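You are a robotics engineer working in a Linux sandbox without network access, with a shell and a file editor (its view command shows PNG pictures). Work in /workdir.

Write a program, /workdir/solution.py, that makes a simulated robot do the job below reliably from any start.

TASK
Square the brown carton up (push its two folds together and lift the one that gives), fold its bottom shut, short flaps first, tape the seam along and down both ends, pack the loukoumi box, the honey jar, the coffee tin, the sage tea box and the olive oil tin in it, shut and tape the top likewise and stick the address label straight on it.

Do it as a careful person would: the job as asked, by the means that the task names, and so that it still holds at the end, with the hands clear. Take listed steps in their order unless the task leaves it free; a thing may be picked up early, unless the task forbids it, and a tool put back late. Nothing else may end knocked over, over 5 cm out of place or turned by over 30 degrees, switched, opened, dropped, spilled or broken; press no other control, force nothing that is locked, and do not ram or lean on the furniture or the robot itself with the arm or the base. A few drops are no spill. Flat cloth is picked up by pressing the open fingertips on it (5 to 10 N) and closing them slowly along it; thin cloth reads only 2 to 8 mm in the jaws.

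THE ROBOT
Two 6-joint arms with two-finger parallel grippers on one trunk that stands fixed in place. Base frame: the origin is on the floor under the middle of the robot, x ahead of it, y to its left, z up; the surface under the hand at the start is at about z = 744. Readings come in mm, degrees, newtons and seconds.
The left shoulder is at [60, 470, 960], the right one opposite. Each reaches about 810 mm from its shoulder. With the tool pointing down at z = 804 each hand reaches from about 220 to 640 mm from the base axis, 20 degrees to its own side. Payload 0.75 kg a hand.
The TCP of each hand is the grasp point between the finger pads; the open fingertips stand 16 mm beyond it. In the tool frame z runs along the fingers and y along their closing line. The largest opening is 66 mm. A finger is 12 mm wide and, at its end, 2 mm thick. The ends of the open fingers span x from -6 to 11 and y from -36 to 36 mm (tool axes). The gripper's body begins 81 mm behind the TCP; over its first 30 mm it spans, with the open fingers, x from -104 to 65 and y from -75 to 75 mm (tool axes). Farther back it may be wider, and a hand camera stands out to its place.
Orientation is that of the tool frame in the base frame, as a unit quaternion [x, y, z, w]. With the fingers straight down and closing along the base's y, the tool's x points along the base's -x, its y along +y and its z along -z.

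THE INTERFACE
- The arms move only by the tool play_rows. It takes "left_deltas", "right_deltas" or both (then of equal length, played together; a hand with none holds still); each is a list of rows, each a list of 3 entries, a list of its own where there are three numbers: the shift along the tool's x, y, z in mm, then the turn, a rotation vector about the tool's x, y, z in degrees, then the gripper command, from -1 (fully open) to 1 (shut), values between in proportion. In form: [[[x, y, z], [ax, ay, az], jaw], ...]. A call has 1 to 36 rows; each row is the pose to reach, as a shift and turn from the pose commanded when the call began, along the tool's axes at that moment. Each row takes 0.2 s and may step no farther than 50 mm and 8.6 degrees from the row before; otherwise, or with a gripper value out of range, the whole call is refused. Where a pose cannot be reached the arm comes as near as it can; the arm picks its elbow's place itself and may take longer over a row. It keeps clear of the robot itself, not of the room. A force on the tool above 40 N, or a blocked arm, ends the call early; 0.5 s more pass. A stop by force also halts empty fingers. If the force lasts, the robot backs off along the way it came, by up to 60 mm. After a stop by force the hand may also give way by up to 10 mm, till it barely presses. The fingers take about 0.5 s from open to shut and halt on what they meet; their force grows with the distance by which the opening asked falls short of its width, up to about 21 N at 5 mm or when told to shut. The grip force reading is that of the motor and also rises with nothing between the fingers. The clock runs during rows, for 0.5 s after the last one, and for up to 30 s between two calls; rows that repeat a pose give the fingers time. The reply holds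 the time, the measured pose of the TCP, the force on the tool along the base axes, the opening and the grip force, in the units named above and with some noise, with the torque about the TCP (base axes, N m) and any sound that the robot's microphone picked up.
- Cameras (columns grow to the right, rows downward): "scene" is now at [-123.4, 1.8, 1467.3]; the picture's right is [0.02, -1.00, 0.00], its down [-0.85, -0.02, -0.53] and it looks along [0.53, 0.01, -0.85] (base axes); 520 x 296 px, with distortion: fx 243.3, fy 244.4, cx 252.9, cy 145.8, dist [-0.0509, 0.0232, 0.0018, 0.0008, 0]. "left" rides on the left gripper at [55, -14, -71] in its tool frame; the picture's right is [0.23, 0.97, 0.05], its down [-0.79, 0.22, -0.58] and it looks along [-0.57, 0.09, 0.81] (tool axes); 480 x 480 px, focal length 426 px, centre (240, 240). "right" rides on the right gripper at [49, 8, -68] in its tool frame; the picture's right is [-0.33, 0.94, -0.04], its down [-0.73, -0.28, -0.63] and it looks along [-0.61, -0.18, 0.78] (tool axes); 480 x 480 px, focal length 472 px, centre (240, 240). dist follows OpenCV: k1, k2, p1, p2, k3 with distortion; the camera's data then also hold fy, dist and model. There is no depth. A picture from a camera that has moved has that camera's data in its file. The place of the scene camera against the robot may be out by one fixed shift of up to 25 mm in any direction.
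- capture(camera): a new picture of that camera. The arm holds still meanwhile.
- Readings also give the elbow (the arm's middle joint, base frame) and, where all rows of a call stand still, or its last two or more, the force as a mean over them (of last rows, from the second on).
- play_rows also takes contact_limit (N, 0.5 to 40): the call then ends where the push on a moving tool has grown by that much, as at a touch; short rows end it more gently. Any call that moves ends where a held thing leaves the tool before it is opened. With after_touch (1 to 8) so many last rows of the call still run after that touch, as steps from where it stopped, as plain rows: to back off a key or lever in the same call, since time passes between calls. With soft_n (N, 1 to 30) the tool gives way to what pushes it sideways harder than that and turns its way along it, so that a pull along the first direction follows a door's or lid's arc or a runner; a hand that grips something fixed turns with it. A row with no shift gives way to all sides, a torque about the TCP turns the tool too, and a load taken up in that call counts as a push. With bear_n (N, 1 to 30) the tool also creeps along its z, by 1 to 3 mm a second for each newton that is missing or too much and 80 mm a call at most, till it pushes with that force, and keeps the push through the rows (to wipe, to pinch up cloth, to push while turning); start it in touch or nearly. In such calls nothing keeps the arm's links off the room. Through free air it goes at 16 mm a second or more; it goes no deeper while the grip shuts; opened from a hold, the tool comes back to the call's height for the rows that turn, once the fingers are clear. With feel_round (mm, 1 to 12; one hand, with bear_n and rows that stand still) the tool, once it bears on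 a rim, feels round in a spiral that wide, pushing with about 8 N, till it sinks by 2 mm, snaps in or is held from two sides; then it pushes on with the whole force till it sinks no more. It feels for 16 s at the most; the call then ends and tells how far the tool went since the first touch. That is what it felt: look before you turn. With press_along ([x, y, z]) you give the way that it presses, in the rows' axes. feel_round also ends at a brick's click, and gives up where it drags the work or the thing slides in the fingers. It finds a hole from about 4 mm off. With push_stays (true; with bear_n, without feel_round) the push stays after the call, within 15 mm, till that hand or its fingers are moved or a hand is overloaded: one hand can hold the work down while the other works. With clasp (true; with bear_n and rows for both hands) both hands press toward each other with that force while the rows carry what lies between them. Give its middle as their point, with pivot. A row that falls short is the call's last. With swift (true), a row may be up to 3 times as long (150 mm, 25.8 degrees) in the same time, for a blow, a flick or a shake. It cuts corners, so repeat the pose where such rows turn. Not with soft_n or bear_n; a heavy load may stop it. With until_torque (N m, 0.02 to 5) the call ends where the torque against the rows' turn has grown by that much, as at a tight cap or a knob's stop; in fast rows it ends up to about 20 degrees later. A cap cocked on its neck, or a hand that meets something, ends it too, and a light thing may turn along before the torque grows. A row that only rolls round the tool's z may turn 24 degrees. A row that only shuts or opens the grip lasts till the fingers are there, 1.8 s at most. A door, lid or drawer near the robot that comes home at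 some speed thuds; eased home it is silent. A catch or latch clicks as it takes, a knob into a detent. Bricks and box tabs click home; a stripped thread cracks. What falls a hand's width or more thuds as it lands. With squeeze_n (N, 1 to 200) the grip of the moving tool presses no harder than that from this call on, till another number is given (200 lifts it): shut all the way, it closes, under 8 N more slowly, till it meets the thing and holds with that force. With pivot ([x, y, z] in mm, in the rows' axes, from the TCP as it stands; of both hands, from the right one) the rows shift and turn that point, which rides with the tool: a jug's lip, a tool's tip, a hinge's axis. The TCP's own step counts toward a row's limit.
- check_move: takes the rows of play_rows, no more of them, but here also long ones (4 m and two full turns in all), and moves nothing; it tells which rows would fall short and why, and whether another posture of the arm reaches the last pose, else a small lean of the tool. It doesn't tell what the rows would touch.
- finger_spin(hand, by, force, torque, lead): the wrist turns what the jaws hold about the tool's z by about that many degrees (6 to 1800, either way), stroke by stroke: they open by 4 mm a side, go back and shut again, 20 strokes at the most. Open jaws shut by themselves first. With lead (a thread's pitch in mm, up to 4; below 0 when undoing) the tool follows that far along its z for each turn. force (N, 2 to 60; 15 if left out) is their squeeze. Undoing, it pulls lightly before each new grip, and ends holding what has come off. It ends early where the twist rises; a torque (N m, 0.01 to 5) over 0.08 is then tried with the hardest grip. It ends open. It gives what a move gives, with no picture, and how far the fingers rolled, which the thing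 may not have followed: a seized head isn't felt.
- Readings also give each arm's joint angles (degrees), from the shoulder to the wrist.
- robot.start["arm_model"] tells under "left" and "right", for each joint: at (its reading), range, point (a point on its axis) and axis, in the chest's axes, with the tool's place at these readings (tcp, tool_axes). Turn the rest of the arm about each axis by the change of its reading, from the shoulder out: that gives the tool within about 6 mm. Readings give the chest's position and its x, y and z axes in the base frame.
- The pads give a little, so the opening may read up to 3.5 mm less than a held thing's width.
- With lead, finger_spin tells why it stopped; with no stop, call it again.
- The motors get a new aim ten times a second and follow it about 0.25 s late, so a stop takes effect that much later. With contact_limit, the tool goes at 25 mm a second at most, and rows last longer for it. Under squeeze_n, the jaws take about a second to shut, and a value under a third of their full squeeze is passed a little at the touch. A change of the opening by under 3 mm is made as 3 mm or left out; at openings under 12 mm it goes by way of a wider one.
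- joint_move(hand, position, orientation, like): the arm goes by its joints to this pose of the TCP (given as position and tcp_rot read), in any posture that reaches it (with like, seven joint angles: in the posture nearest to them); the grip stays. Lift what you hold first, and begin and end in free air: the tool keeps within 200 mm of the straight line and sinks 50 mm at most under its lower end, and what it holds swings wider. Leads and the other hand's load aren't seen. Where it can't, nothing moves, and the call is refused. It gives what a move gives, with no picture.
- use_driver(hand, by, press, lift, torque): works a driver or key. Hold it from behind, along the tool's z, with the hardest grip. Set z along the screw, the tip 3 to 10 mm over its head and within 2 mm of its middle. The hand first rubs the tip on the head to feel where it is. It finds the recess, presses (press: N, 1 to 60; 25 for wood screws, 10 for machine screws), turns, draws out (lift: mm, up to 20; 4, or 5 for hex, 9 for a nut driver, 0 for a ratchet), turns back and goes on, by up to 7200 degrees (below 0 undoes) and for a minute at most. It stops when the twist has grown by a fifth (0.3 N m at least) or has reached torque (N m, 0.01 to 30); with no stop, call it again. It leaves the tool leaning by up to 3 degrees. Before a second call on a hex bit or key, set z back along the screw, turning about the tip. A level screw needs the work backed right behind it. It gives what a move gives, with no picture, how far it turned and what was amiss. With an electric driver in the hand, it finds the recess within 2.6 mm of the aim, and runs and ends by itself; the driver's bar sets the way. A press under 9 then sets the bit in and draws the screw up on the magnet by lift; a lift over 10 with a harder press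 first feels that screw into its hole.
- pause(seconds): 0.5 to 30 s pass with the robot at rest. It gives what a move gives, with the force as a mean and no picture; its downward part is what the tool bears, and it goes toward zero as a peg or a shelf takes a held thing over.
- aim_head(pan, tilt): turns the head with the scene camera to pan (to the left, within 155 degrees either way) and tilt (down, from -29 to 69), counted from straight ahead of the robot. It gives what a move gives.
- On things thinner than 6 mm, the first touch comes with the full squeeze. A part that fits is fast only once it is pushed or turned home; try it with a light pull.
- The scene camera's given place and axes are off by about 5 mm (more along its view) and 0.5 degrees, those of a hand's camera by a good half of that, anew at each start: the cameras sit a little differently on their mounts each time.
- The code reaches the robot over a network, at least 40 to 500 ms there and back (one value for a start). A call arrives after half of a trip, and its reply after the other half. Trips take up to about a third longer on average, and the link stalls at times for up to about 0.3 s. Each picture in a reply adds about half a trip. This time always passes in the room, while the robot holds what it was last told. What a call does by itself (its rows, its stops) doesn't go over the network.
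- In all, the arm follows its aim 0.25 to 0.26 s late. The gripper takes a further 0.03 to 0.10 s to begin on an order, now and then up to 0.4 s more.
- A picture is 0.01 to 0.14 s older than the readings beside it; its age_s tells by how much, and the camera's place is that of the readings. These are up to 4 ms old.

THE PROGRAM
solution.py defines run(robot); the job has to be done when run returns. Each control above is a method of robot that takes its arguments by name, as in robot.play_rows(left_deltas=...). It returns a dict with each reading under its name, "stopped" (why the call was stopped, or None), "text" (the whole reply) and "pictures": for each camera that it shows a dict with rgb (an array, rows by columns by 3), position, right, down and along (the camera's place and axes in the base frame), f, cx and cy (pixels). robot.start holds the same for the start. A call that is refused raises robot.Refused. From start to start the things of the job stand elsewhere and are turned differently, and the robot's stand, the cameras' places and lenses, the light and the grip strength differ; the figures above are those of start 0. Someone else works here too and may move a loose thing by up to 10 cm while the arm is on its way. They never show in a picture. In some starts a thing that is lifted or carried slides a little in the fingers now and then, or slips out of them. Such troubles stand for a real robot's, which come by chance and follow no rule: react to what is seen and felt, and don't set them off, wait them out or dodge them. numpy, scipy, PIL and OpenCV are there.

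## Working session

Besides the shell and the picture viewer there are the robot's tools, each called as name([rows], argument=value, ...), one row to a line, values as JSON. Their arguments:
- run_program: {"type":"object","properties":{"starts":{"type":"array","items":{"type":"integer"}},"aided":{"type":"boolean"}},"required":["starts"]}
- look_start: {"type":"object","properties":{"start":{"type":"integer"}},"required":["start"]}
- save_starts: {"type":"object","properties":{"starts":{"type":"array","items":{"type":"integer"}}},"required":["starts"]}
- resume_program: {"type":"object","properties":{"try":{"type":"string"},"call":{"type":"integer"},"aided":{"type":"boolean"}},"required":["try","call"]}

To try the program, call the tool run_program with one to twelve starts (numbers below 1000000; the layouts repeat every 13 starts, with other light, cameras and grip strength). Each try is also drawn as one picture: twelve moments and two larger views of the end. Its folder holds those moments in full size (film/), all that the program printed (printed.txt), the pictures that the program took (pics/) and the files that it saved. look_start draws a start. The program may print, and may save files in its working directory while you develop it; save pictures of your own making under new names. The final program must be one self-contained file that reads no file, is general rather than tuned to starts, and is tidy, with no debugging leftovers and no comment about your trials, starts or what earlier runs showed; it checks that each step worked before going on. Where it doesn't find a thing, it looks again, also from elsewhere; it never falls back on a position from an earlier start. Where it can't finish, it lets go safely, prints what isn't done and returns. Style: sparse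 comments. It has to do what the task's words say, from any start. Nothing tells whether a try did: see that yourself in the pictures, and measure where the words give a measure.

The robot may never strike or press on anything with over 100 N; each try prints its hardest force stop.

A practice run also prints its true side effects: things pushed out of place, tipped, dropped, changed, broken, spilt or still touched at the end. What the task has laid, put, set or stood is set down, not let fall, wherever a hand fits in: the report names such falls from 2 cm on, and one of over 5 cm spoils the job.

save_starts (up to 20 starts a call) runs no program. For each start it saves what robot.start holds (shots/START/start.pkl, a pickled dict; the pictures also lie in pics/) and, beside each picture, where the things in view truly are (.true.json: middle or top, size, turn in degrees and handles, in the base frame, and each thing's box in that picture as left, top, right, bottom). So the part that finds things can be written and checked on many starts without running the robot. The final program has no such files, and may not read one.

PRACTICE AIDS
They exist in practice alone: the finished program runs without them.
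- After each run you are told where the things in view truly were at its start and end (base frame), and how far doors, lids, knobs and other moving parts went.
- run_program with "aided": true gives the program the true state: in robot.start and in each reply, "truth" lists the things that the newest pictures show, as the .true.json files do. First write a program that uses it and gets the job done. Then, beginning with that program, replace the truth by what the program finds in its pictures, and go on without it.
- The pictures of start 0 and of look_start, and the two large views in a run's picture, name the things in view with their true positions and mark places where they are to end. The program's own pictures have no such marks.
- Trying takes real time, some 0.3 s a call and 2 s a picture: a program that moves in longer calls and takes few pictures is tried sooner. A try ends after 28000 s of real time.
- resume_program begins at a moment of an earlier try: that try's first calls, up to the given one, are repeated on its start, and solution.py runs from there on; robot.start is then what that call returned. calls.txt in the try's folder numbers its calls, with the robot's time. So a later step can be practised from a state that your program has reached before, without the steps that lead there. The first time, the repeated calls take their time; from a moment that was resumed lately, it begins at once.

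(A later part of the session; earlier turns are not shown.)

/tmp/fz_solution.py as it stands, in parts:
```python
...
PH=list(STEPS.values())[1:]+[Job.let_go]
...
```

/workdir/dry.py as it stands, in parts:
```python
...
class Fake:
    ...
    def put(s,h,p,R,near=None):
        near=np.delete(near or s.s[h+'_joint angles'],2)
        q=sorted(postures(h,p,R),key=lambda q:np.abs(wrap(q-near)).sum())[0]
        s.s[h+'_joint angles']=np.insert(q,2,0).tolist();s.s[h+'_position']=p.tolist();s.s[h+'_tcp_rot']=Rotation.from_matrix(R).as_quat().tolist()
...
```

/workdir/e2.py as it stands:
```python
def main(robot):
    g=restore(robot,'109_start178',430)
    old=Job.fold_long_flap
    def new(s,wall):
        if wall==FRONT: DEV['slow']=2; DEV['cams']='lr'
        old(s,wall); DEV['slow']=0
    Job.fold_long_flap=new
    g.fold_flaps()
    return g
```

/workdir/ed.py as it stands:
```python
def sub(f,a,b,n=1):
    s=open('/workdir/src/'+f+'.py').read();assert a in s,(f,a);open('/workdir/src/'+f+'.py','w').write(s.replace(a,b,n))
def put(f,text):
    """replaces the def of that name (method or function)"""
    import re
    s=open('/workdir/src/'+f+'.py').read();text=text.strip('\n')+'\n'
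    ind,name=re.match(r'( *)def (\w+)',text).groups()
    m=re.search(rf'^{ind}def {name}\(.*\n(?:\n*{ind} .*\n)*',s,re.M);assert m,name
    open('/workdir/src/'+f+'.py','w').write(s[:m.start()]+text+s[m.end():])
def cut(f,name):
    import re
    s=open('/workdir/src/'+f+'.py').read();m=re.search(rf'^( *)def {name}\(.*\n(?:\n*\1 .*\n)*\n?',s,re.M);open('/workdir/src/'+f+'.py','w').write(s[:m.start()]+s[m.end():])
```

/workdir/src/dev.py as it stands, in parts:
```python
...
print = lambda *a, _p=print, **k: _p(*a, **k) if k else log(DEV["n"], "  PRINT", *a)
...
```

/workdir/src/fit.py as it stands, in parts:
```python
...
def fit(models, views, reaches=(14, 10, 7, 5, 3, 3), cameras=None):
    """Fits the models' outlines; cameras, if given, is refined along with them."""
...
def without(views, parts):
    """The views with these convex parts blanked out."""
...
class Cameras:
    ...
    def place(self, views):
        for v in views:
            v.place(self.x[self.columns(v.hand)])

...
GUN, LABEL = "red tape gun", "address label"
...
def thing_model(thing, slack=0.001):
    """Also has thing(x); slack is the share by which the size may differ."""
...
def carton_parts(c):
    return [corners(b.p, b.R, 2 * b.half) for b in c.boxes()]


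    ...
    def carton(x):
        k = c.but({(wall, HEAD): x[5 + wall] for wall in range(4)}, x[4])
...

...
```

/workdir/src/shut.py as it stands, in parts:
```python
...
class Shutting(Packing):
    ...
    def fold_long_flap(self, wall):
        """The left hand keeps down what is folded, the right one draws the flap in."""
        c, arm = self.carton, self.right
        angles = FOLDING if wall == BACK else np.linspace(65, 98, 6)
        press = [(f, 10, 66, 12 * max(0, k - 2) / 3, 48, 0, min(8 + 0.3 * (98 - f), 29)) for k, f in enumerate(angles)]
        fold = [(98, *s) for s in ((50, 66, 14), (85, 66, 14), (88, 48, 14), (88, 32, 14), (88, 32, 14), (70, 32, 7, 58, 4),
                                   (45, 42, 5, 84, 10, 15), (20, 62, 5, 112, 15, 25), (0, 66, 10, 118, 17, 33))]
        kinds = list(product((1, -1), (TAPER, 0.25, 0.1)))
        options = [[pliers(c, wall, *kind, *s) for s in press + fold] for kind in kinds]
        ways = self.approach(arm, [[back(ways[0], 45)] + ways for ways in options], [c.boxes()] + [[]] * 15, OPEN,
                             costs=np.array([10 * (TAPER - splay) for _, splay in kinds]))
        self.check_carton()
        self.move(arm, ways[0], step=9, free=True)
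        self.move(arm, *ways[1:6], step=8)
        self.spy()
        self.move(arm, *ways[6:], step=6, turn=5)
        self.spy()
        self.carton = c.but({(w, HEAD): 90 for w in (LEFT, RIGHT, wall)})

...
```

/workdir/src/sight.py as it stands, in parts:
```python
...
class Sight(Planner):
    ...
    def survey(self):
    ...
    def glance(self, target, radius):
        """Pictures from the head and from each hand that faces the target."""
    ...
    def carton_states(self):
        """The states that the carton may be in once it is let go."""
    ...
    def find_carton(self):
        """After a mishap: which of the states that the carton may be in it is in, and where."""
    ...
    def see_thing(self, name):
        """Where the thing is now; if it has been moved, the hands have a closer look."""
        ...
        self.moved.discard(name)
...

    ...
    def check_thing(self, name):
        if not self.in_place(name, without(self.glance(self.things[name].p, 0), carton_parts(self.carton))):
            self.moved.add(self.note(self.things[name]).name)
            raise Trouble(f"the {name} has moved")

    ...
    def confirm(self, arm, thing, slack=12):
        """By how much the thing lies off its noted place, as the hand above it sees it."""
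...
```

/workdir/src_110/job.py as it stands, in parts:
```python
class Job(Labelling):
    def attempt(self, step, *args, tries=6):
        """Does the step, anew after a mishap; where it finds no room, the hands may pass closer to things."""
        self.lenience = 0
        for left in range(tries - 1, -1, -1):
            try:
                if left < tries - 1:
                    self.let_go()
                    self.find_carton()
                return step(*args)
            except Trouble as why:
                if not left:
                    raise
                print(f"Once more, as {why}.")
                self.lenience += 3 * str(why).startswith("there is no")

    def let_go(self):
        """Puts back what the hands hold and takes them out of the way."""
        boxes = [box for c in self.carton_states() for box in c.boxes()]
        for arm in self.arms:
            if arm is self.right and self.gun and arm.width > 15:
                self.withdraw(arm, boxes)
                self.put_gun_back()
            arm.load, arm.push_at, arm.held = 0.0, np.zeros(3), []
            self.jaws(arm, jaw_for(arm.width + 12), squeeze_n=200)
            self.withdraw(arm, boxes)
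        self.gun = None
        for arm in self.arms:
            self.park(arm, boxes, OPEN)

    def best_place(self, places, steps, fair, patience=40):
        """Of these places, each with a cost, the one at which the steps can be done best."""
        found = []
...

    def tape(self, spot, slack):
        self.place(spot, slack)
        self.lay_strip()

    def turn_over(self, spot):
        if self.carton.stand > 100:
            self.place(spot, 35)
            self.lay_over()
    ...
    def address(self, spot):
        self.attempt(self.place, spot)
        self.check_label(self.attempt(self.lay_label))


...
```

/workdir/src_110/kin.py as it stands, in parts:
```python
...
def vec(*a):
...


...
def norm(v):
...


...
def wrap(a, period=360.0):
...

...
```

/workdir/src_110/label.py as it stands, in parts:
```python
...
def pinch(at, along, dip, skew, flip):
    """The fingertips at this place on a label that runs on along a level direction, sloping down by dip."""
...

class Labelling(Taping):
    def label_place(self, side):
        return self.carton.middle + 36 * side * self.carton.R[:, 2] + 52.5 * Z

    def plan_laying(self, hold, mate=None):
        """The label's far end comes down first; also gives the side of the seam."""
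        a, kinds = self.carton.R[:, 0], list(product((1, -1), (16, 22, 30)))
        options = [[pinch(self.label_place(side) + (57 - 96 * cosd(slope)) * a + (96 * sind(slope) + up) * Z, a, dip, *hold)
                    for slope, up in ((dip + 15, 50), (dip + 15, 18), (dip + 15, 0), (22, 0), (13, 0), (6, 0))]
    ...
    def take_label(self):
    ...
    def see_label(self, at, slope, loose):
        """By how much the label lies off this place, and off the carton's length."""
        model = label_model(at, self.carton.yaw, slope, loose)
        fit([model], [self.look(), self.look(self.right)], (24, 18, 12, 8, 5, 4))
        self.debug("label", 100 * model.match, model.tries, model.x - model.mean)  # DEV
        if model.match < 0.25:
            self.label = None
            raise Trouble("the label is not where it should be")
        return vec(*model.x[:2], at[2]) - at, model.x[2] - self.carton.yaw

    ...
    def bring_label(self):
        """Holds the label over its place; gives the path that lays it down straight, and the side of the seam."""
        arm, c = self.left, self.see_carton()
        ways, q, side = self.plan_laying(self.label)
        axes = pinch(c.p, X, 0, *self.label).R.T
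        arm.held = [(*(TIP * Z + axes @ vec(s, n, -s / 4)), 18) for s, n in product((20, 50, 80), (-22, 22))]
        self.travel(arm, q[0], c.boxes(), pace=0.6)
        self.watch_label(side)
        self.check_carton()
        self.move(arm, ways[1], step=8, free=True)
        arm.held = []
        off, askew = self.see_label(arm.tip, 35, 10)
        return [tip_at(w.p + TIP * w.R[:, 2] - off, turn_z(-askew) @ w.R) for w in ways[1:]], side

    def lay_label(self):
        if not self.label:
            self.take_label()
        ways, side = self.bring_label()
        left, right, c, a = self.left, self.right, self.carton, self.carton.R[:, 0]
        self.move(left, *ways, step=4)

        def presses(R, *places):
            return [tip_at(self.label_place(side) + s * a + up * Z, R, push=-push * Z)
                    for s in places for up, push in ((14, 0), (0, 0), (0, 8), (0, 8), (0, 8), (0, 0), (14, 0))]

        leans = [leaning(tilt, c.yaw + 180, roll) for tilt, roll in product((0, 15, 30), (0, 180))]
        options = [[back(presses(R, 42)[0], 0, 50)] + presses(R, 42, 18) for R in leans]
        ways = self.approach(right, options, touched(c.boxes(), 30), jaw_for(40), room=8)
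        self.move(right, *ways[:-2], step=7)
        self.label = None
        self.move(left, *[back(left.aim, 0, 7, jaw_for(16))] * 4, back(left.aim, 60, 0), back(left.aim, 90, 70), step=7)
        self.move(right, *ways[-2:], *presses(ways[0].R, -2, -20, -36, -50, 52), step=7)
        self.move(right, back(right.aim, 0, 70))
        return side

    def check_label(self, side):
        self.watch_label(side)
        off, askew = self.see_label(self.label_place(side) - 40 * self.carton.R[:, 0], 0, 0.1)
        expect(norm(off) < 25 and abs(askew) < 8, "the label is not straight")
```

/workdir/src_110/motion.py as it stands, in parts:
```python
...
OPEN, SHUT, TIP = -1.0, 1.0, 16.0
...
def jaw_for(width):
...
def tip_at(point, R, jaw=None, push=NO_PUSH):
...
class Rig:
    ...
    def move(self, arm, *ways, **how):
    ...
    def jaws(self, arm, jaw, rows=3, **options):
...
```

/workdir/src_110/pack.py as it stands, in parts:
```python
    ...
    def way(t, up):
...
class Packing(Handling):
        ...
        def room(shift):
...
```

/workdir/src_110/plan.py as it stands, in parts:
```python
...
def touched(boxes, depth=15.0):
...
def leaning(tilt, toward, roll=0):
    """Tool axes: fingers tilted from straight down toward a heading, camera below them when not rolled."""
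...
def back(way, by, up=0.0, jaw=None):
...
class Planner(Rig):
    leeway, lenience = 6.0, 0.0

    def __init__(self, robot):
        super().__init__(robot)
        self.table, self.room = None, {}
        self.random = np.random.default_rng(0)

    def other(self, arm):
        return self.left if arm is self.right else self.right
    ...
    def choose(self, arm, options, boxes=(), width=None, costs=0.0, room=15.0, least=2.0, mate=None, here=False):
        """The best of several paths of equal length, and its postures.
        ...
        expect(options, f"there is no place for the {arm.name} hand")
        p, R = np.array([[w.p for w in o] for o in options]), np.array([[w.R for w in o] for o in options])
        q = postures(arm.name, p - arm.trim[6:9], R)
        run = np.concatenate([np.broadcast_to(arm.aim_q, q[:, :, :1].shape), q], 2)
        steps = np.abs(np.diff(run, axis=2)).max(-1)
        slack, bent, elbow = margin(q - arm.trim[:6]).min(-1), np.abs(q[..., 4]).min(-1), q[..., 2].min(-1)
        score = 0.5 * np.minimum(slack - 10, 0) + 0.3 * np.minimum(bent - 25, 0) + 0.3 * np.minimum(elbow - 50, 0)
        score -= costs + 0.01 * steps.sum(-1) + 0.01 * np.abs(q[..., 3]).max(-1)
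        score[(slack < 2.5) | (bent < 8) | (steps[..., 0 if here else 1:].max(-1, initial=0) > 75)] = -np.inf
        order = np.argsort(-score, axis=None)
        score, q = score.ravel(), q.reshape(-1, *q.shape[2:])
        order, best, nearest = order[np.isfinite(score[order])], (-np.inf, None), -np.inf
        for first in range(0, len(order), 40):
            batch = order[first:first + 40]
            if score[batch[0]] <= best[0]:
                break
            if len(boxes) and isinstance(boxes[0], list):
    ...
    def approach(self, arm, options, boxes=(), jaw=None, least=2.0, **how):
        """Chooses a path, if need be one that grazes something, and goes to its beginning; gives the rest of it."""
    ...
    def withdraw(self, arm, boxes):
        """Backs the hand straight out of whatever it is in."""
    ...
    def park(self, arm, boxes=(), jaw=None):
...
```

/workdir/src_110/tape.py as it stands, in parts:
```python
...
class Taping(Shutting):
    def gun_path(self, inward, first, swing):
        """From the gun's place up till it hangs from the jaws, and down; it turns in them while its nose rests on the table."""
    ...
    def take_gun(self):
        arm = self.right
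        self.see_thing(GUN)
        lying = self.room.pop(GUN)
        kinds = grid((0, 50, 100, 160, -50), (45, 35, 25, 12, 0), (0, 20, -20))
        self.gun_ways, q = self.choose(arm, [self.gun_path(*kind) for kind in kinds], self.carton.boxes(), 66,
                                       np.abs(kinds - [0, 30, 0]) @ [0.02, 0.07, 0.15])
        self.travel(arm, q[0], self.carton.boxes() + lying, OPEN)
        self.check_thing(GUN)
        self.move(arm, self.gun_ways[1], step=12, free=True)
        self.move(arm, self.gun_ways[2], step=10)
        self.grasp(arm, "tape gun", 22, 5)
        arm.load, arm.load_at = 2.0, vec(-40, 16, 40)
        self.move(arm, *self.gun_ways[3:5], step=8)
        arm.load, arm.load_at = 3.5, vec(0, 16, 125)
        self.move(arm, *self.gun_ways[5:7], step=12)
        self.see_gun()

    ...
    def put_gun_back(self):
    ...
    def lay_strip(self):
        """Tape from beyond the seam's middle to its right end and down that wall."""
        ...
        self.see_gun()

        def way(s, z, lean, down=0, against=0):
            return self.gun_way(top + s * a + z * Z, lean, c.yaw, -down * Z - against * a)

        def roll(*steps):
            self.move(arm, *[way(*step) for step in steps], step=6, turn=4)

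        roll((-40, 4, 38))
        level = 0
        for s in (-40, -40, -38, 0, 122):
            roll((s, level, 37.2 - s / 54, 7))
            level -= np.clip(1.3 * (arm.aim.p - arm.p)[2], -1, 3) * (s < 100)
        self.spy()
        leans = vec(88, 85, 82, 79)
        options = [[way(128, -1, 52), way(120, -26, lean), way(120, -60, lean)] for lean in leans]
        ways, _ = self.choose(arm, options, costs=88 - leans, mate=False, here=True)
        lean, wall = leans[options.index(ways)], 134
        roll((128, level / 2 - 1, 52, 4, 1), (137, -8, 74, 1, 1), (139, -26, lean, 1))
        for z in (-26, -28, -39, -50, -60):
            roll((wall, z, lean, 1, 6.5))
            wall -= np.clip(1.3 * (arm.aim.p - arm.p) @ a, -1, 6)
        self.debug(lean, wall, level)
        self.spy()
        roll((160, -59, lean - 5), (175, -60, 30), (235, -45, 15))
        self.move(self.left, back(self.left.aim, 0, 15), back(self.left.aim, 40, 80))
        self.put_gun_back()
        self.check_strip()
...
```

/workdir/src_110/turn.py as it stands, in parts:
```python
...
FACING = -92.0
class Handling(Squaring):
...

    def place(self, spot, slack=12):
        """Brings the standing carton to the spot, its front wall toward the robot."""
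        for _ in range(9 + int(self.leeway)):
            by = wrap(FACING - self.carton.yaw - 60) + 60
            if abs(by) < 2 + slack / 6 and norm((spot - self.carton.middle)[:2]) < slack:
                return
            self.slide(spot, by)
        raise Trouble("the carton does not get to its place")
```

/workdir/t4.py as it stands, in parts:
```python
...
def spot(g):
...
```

```bash
cd /workdir && python3 - <<'E'
from ed import *
put('sight','''
    def in_place(self, name, views, slack=8, least=14):
        """False only where the pictures show that it is not."""
        model = thing_model(self.things[name])
        model.spread[:3] = 8
        fit([model], views, (12, 8, 5))
        return model.match > 0.35 and norm((model.x - model.mean)[:2]) < slack or model.tries < least
''')
sub('sight','''without(self.glance(self.things[name].p, 0), carton_parts(self.carton))):''','''without(self.glance(self.things[name].p, 30), carton_parts(self.carton)), 10, 24):''')
sub('tape','''        self.see_thing(GUN)
        lying = self.room.pop(GUN)''','''        home, lying = self.see_thing(GUN), self.room.pop(GUN)''')
sub('tape','''        self.gun_ways, q = self.choose(arm, [self.gun_path(*kind) for kind in kinds], self.carton.boxes(), 66,
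                                       np.abs(kinds - [0, 30, 0]) @ [0.02, 0.07, 0.15])''','''        options = [self.gun_path(*kind) for kind in kinds]
        self.gun_ways, q = self.choose(arm, options, self.carton.boxes(), 66, np.abs(kinds - [0, 30, 0]) @ [0.02, 0.07, 0.15])''')
sub('tape','''        self.check_thing(GUN)
        self.move(arm, self.gun_ways[1], step=12, free=True)
        self.move(arm, self.gun_ways[2], step=10)''','''        self.confirm(arm, home, 16)
        ways, self.things[GUN] = self.gun_path(*kinds[options.index(self.gun_ways)]), home
        self.move(arm, ways[1], step=12, free=True)
        self.move(arm, ways[2], step=10)''')
sub('tape','self.move(arm, *self.gun_ways[3:5], step=8)','self.move(arm, ways[3], self.gun_ways[4], step=8)')
sub('tape','''        leans = vec(88, 85, 82, 79)
        options = [[way(128, -1, 52), way(120, -26, lean), way(120, -60, lean)] for lean in leans]
        ways, _ = self.choose(arm, options, costs=88 - leans, mate=False, here=True)
        lean, wall = leans[options.index(ways)], 134
''','')
sub('tape','''        roll((-40, 4, 38))
        level = 0
''','''        leans = vec(88, 85, 82, 79)
        options = [[way(128, -1, 52), way(134, -26, lean), way(120, -60, lean)] for lean in leans]
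        ways, _ = self.choose(arm, options, costs=88 - leans, mate=False, here=True)
        lean, level, wall = leans[options.index(ways)], 0, 134
        roll((-40, 4, 38))
''')
sub('turn','def place(self, spot, slack=12):','def place(self, spot, slack=12, facing=FACING):')
sub('turn','by = wrap(FACING - self.carton.yaw - 60) + 60','by = wrap(facing - self.carton.yaw - 60) + 60')
put('job','''
    def tape(self, spot, slack):
        """The farther to the right the carton stands, the more it is turned to spare the right wrist."""
        spare = max(-175 - spot[1], 0) / 12 + self.lenience
        self.place(spot, max(slack - 3 * spare, 10), FACING - spare)
        self.lay_strip()
''')
put('job','''
    def attempt(self, step, *args, tries=6):
        """Does the step, anew after a mishap.

        Where it finds no room, the hands may pass closer to things; where a mishap recurs, they take other paths."""
        self.lenience, self.whim, mishaps = 0, 0, []
        while True:
            try:
                if mishaps:
                    self.let_go()
                    self.find_carton()
                return step(*args)
            except Trouble as why:
                mishaps.append(re.sub(r"\\d", "", str(why)))
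                if len(mishaps) == tries:
                    raise
                print(f"Once more, as {why}.")
                self.lenience += 3 * mishaps[-1].startswith("there is no")
                self.whim += 2 * (mishaps[-1] in mishaps[:-1] and "slipped" not in mishaps[-1])
''')
sub('plan','leeway, lenience = 6.0, 0.0','leeway, lenience, whim = 6.0, 0.0, 0.0')
sub('plan','''        score[(slack < 2.5)''','''        score -= self.whim * self.random.exponential(size=len(options))
        score[(slack < 2.5)''')
put('job','''
    def let_go(self):
        """Puts back what the hands hold, but for the label, and takes them out of the way."""
        boxes = [box for c in self.carton_states() for box in c.boxes()]
        for arm in self.arms:
            if arm is self.right and self.gun and arm.width > 15:
                self.withdraw(arm, boxes)
                self.put_gun_back()
            arm.load, arm.push_at, arm.held = 0.0, np.zeros(3), label_balls(self.label if arm is self.left else None)
            if not arm.held:
                self.jaws(arm, jaw_for(arm.width + 12), squeeze_n=200)
            self.withdraw(arm, boxes)
        self.gun = None
        for arm in self.arms:
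            self.park(arm, boxes, None if arm.held else OPEN)
''')
sub('label','''class Labelling''','''def label_balls(hold):
    if not hold:
        return []
    axes = pinch(np.zeros(3), X, 0, *hold).R.T
    return [(*(TIP * Z + axes @ vec(s, n, -s / 4)), 18) for s, n in product((20, 50, 80), (-22, 22))]


class Labelling''')
sub('label','''        ways, q, side = self.plan_laying(self.label)
        axes = pinch(c.p, X, 0, *self.label).R.T
        arm.held = [(*(TIP * Z + axes @ vec(s, n, -s / 4)), 18) for s, n in product((20, 50, 80), (-22, 22))]
''','''        arm.held = []
        ways, q, side = self.plan_laying(self.label)
        arm.held = label_balls(self.label)
''')
sub('label','model.match < 0.25','model.match < 0.12')
put('label','''
    def lay_label(self):
        if not self.label:
            self.take_label()
        ways, side = self.bring_label()
        self.move(self.left, *ways, step=4)
        self.label = None
        return side

    def press_label(self, side):
        """The left hand lets go while the right one presses."""
        left, right, c, a = self.left, self.right, self.carton, self.carton.R[:, 0]

        def presses(R, *places):
            return [tip_at(self.label_place(side) + s * a + up * Z, R, push=-push * Z)
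                    for s in places for up, push in ((14, 0), (0, 0), (0, 8), (0, 8), (0, 8), (0, 0), (14, 0))]

        leans = [leaning(tilt, c.yaw + 180, roll) for tilt, roll in product((0, 15, 30), (0, 180))]
        options = [[back(presses(R, 42)[0], 0, 50)] + presses(R, 42, 18) for R in leans]
        ways = self.approach(right, options, touched(c.boxes(), 30), jaw_for(40), room=8)
        self.move(right, *ways[:-2], step=7)
        if left.aim.jaw == SHUT:
            self.move(left, *[back(left.aim, 0, 7, jaw_for(16))] * 4, back(left.aim, 60, 0), back(left.aim, 90, 70), step=7)
        self.move(right, *ways[-2:], *presses(ways[0].R, -2, -20, -36, -50, 52), step=7)
        self.move(right, back(right.aim, 0, 70))
        self.check_label(side)
''')
sub('job','''        self.check_label(self.attempt(self.lay_label))''','''        self.attempt(self.press_label, self.attempt(self.lay_label), tries=3)''')
E
sed -n '/def lay_label/,$p' src/label.py | tail -12; cat > e1.py <<'E'
def main(robot):
    g=Job(robot);g.survey()
    for f in PH: f(g)
    return g
E
./mk e1.py && (python3 dry.py 7 > /tmp/a 2>&1 & python3 dry.py 9 > /tmp/b 2>&1; wait); tail -n 4 /tmp/a /tmp/b | cut -c1-200; ./lg 109:180 | grep '^== 6[0-9][0-9]' | tail -5
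```

```text
        ways = self.approach(right, options, touched(c.boxes(), 30), jaw_for(40), room=8)
        self.move(right, *ways[:-2], step=7)
        if left.aim.jaw == SHUT:
            self.move(left, *[back(left.aim, 0, 7, jaw_for(16))] * 4, back(left.aim, 60, 0), back(left.aim, 90, 70), step=7)
        self.move(right, *ways[-2:], *presses(ways[0].R, -2, -20, -36, -50, 52), step=7)
        self.move(right, back(right.aim, 0, 70))
        self.check_label(side)

    def check_label(self, side):
        self.watch_label(side)
        off, askew = self.see_label(self.label_place(side) - 40 * self.carton.R[:, 0], 0, 0.1)
        expect(norm(off) < 25 and abs(askew) < 8, "the label is not straight")
==> /tmp/a <==
7 == 351 end 108s

==> /tmp/b <==
9 == 358 end 92s
== 670 at_best_spot 440 -200 1800s
== 670 address 440 -200 771 1804s
== 670 lay_label 1804s
== 670 take_label 1804s
== 688 let_go 1846s
```

```bash
cd /workdir && sed -i "s/; DEV\['cams'\]='lr'//; s/if wall==FRONT: DEV\['slow'\]=2/DEV['slow']=4/" e2.py && ./mk e2.py
```

```text
(no output)
```

resume_program(try="runs/109_start178", call=430, aided=true)

```text
start 178: the program ran to its end; ended at 1058 s after 94 calls; force stops 0; side effects: none; picture: runs/111_start178/film.png
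truly, at the start (base frame, mm): brown carton middle [413.0, -163.0, 732.0], turned -124.0 degrees; loukoumi box middle [318.0, 124.0, 748.0], turned -92.0 degrees; brown carton inside top [375.0, -139.0, 814.0], turned -124.0 degrees; honey jar middle [311.0, 305.0, 764.0], turned -83.0 degrees; coffee tin middle [536.0, 244.0, 764.0], turned 155.0 degrees; sage tea box middle [414.0, 277.0, 767.0], turned 136.0 degrees; olive oil tin middle [404.0, 88.0, 764.0], turned -55.0 degrees; address label middle [573.0, 97.0, 805.0], turned -100.0 degrees; brown carton left bottom flap middle [362.0, -81.0, 739.0], turned to 0.0 degrees (shut 90.0, open 0.0); brown carton front bottom flap middle [336.0, -113.0, 732.0], turned to 0.0 degrees (shut 90.0, open 0.0); brown carton left wall middle [435.0, -130.0, 739.0], turned to 2.0 degrees (shut 90.0, open 0.0); brown carton back bottom flap middle [248.0, -246.0, 742.0], turned to 0.0 degrees (shut 90.0, open 0.0); brown carton back wall middle [324.0, -296.0, 742.0], turned to 178.0 degrees (shut 90.0, open 0.0); brown carton left top flap middle [508.0, -178.0, 739.0], turned to 0.0 degrees (shut 90.0, open 0.0); brown carton front top flap middle [489.0, -214.0, 732.0], turned to 0.0 degrees (shut 90.0, open 0.0); brown carton back top flap middle [400.0, -347.0, 742.0], turned to 0.0 degrees (shut 90.0, open 0.0)
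truly, at the end (base frame, mm): brown carton middle [312.0, -149.0, 783.0], turned 87.0 degrees; brown carton inside top [394.0, -153.0, 738.0], turned 87.0 degrees; honey jar middle [356.0, -77.0, 771.0], turned -100.0 degrees; coffee tin middle [353.0, -157.0, 767.0], turned 127.0 degrees; sage tea box middle [430.0, -165.0, 771.0], turned -2.0 degrees; olive oil tin middle [436.0, -93.0, 771.0], turned -149.0 degrees; address label middle [573.0, 97.0, 805.0], turned -100.0 degrees; brown carton left top flap middle [390.0, -233.0, 832.0], turned to 87.0 degrees (shut 90.0, open 0.0); brown carton right top flap middle [398.0, -71.0, 831.0], turned to 87.6 degrees (shut 90.0, open 0.0); brown carton front top flap middle [341.0, -150.0, 862.0], turned to 44.8 degrees (shut 90.0, open 0.0); brown carton back top flap middle [444.0, -154.0, 858.0], turned to 52.4 degrees (shut 90.0, open 0.0); brown carton right wall middle [400.0, -30.0, 783.0], turned to 89.6 degrees (shut 90.0, open 0.0); brown carton left wall middle [388.0, -274.0, 783.0], turned to 89.6 degrees (shut 90.0, open 0.0); brown carton back wall middle [476.0, -155.0, 783.0], turned to 90.5 degrees (shut 90.0, open 0.0); brown carton right bottom flap middle [398.0, -71.0, 736.0], turned to 89.7 degrees (shut 90.0, open 0.0); brown carton back bottom flap middle [435.0, -153.0, 732.0], turned to 90.0 degrees (shut 90.0, open 0.0)
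truly, parts that move: brown carton left bottom flap turns from 90 (shut) to 0 (open) degrees: 0 at the start, 0 to 89.9 on the way, 89.8 at the end; brown carton front bottom flap turns from 90 (shut) to 0 (open) degrees: 0 at the start, 0 to 90 on the way, 90 at the end; brown carton left wall turns from 90 (shut) to 0 (open) degrees: 2 at the start, 2 to 89.6 on the way, 89.6 at the end; brown carton back bottom flap turns from 90 (shut) to 0 (open) degrees: 0 at the start, 0 to 90.2 on the way, 90 at the end; brown carton back wall turns from 90 (shut) to 0 (open) degrees: 178 at the start, 90.4 to 178 on the way, 90.5 at the end; brown carton left top flap turns from 90 (shut) to 0 (open) degrees: 0 at the start, 0 to 98.5 on the way, 87 at the end; brown carton front top flap turns from 90 (shut) to 0 (open) degrees: 0 at the start, -0.9 to 90.3 on the way, 44.8 at the end; brown carton back top flap turns from 90 (shut) to 0 (open) degrees: 0 at the start, 0 to 90.4 on the way, 52.4 at the end
```

```bash
cd /workdir && ./lr 111:178 441 530 | grep -e spy -e '!!' -e ' C ' -e chose | sed 's/(39[0-9] -1[45][0-9] 783) y-9[45] t0 o90//; s/tips.* F [^|]*|/F/' | cut -c1-70 | paste - - -
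```

```text
 spy 445  H[-1 0 1 107] F 2 0 3	 spy 447  H[-1 0 1 107] F 2 -1 4	 spy 449  H[-1 0 1 107] F 1 -1 -5
 spy 451  H[-1 14 1 107] F -10 -7 3	 spy 453  H[-1 34 1 107] F -4 -5 2	 spy 455  H[-1 65 1 107] F 4 1 8
 spy 457  H[-1 98 1 107] F 3 0 13	 spy 458  H[-1 98 1 107] F 3 0 13	 spy 460  H[-1 98 1 107] F 9 3 12
 spy 462  H[-1 97 14 107] F 11 4 12	 spy 464  H[-1 96 33 107] F 5 0 19	 spy 466  H[-1 97 60 107] F 7 5 14
 spy 468  H[-1 96 72 107] F 3 3 23	 spy 470  H[-1 94 68 107] F 0 2 2	 spy 472  H[-1 88 62 107] F 0 -1 1
 spy 474  H[-1 88 63 107] F -5 -5 7	 spy 476  H[-1 89 74 107] F -3 -4 6	 spy 478  H[-1 90 90 107] F -3 -1 12
 spy 480  H[-1 90 90 107] F -5 0 16	 spy 481  H[-1 90 90 107] F -5 0 16	 chose l 38 of 256 score -5.7 gap 3.0 tilt 35 toward -79 [50 49 60 25 
 C 488  H[-1 90 90 90] 0.92/360 err (-1 0 0) y0.2 o-0 H[0 0 0 0]	 chose r 1 of 6 score -5.7 gap 18.0 tilt 40 toward 64 [25 11 132 80 24	 spy 492  H[-1 90 90 90] F -6 -5 2
 spy 494  H[-1 90 90 90] F -5 -4 3	 spy 496  H[-1 90 90 90] F 3 2 4	 spy 498  H[-1 98 90 90] F -5 -2 18
 spy 499  H[-1 98 90 90] F -5 -2 18	 spy 501  H[-1 96 90 90] F -8 -4 16	 spy 503  H[13 96 90 90] F -10 -7 20
 spy 505  H[34 96 90 90] F -8 -3 23	 spy 507  H[56 91 90 90] F -8 -2 22	 spy 509  H[67 90 90 90] F -9 -3 29
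 spy 511  H[66 94 90 90] F 4 2 1	 spy 513  H[63 90 90 90] F 3 1 0	 spy 515 (396 -149 783) y-93 t0 o90 H[57 90 90 90] F 3 3 2
 spy 517 (396 -149 783) y-93 t0 o90 H[69 90 90 90] F 6 5 5	 spy 519 (396 -149 783) y-93 t0 o90 H[90 90 90 90] F 6 7 8	 spy 520 (396 -149 783) y-93 t0 o90 H[90 90 90 90] F 6 7 8
 C 524 (396 -150 783) y-93 t0 o90 H[47 79 53 81] 0.90/609 err (-1 0 0)		
```

```bash
cd /workdir && python3 - <<'E'
from ed import *
sub('shut','''        fold = [(98, *s) for s in ((50, 66, 14), (85, 66, 14), (88, 48, 14), (88, 32, 14), (88, 32, 14), (70, 32, 7, 58, 4),''','''        last = 14 if c.stand > 100 else 10
        fold = [(98, *s) for s in ((50, 66, 14), (85, 66, 14), (88, 48, 14), (88, 32, last), (88, 32, last), (70, 32, 7, 58, 4),''')
E
./mk e1.py
```

```text
(no output)
```

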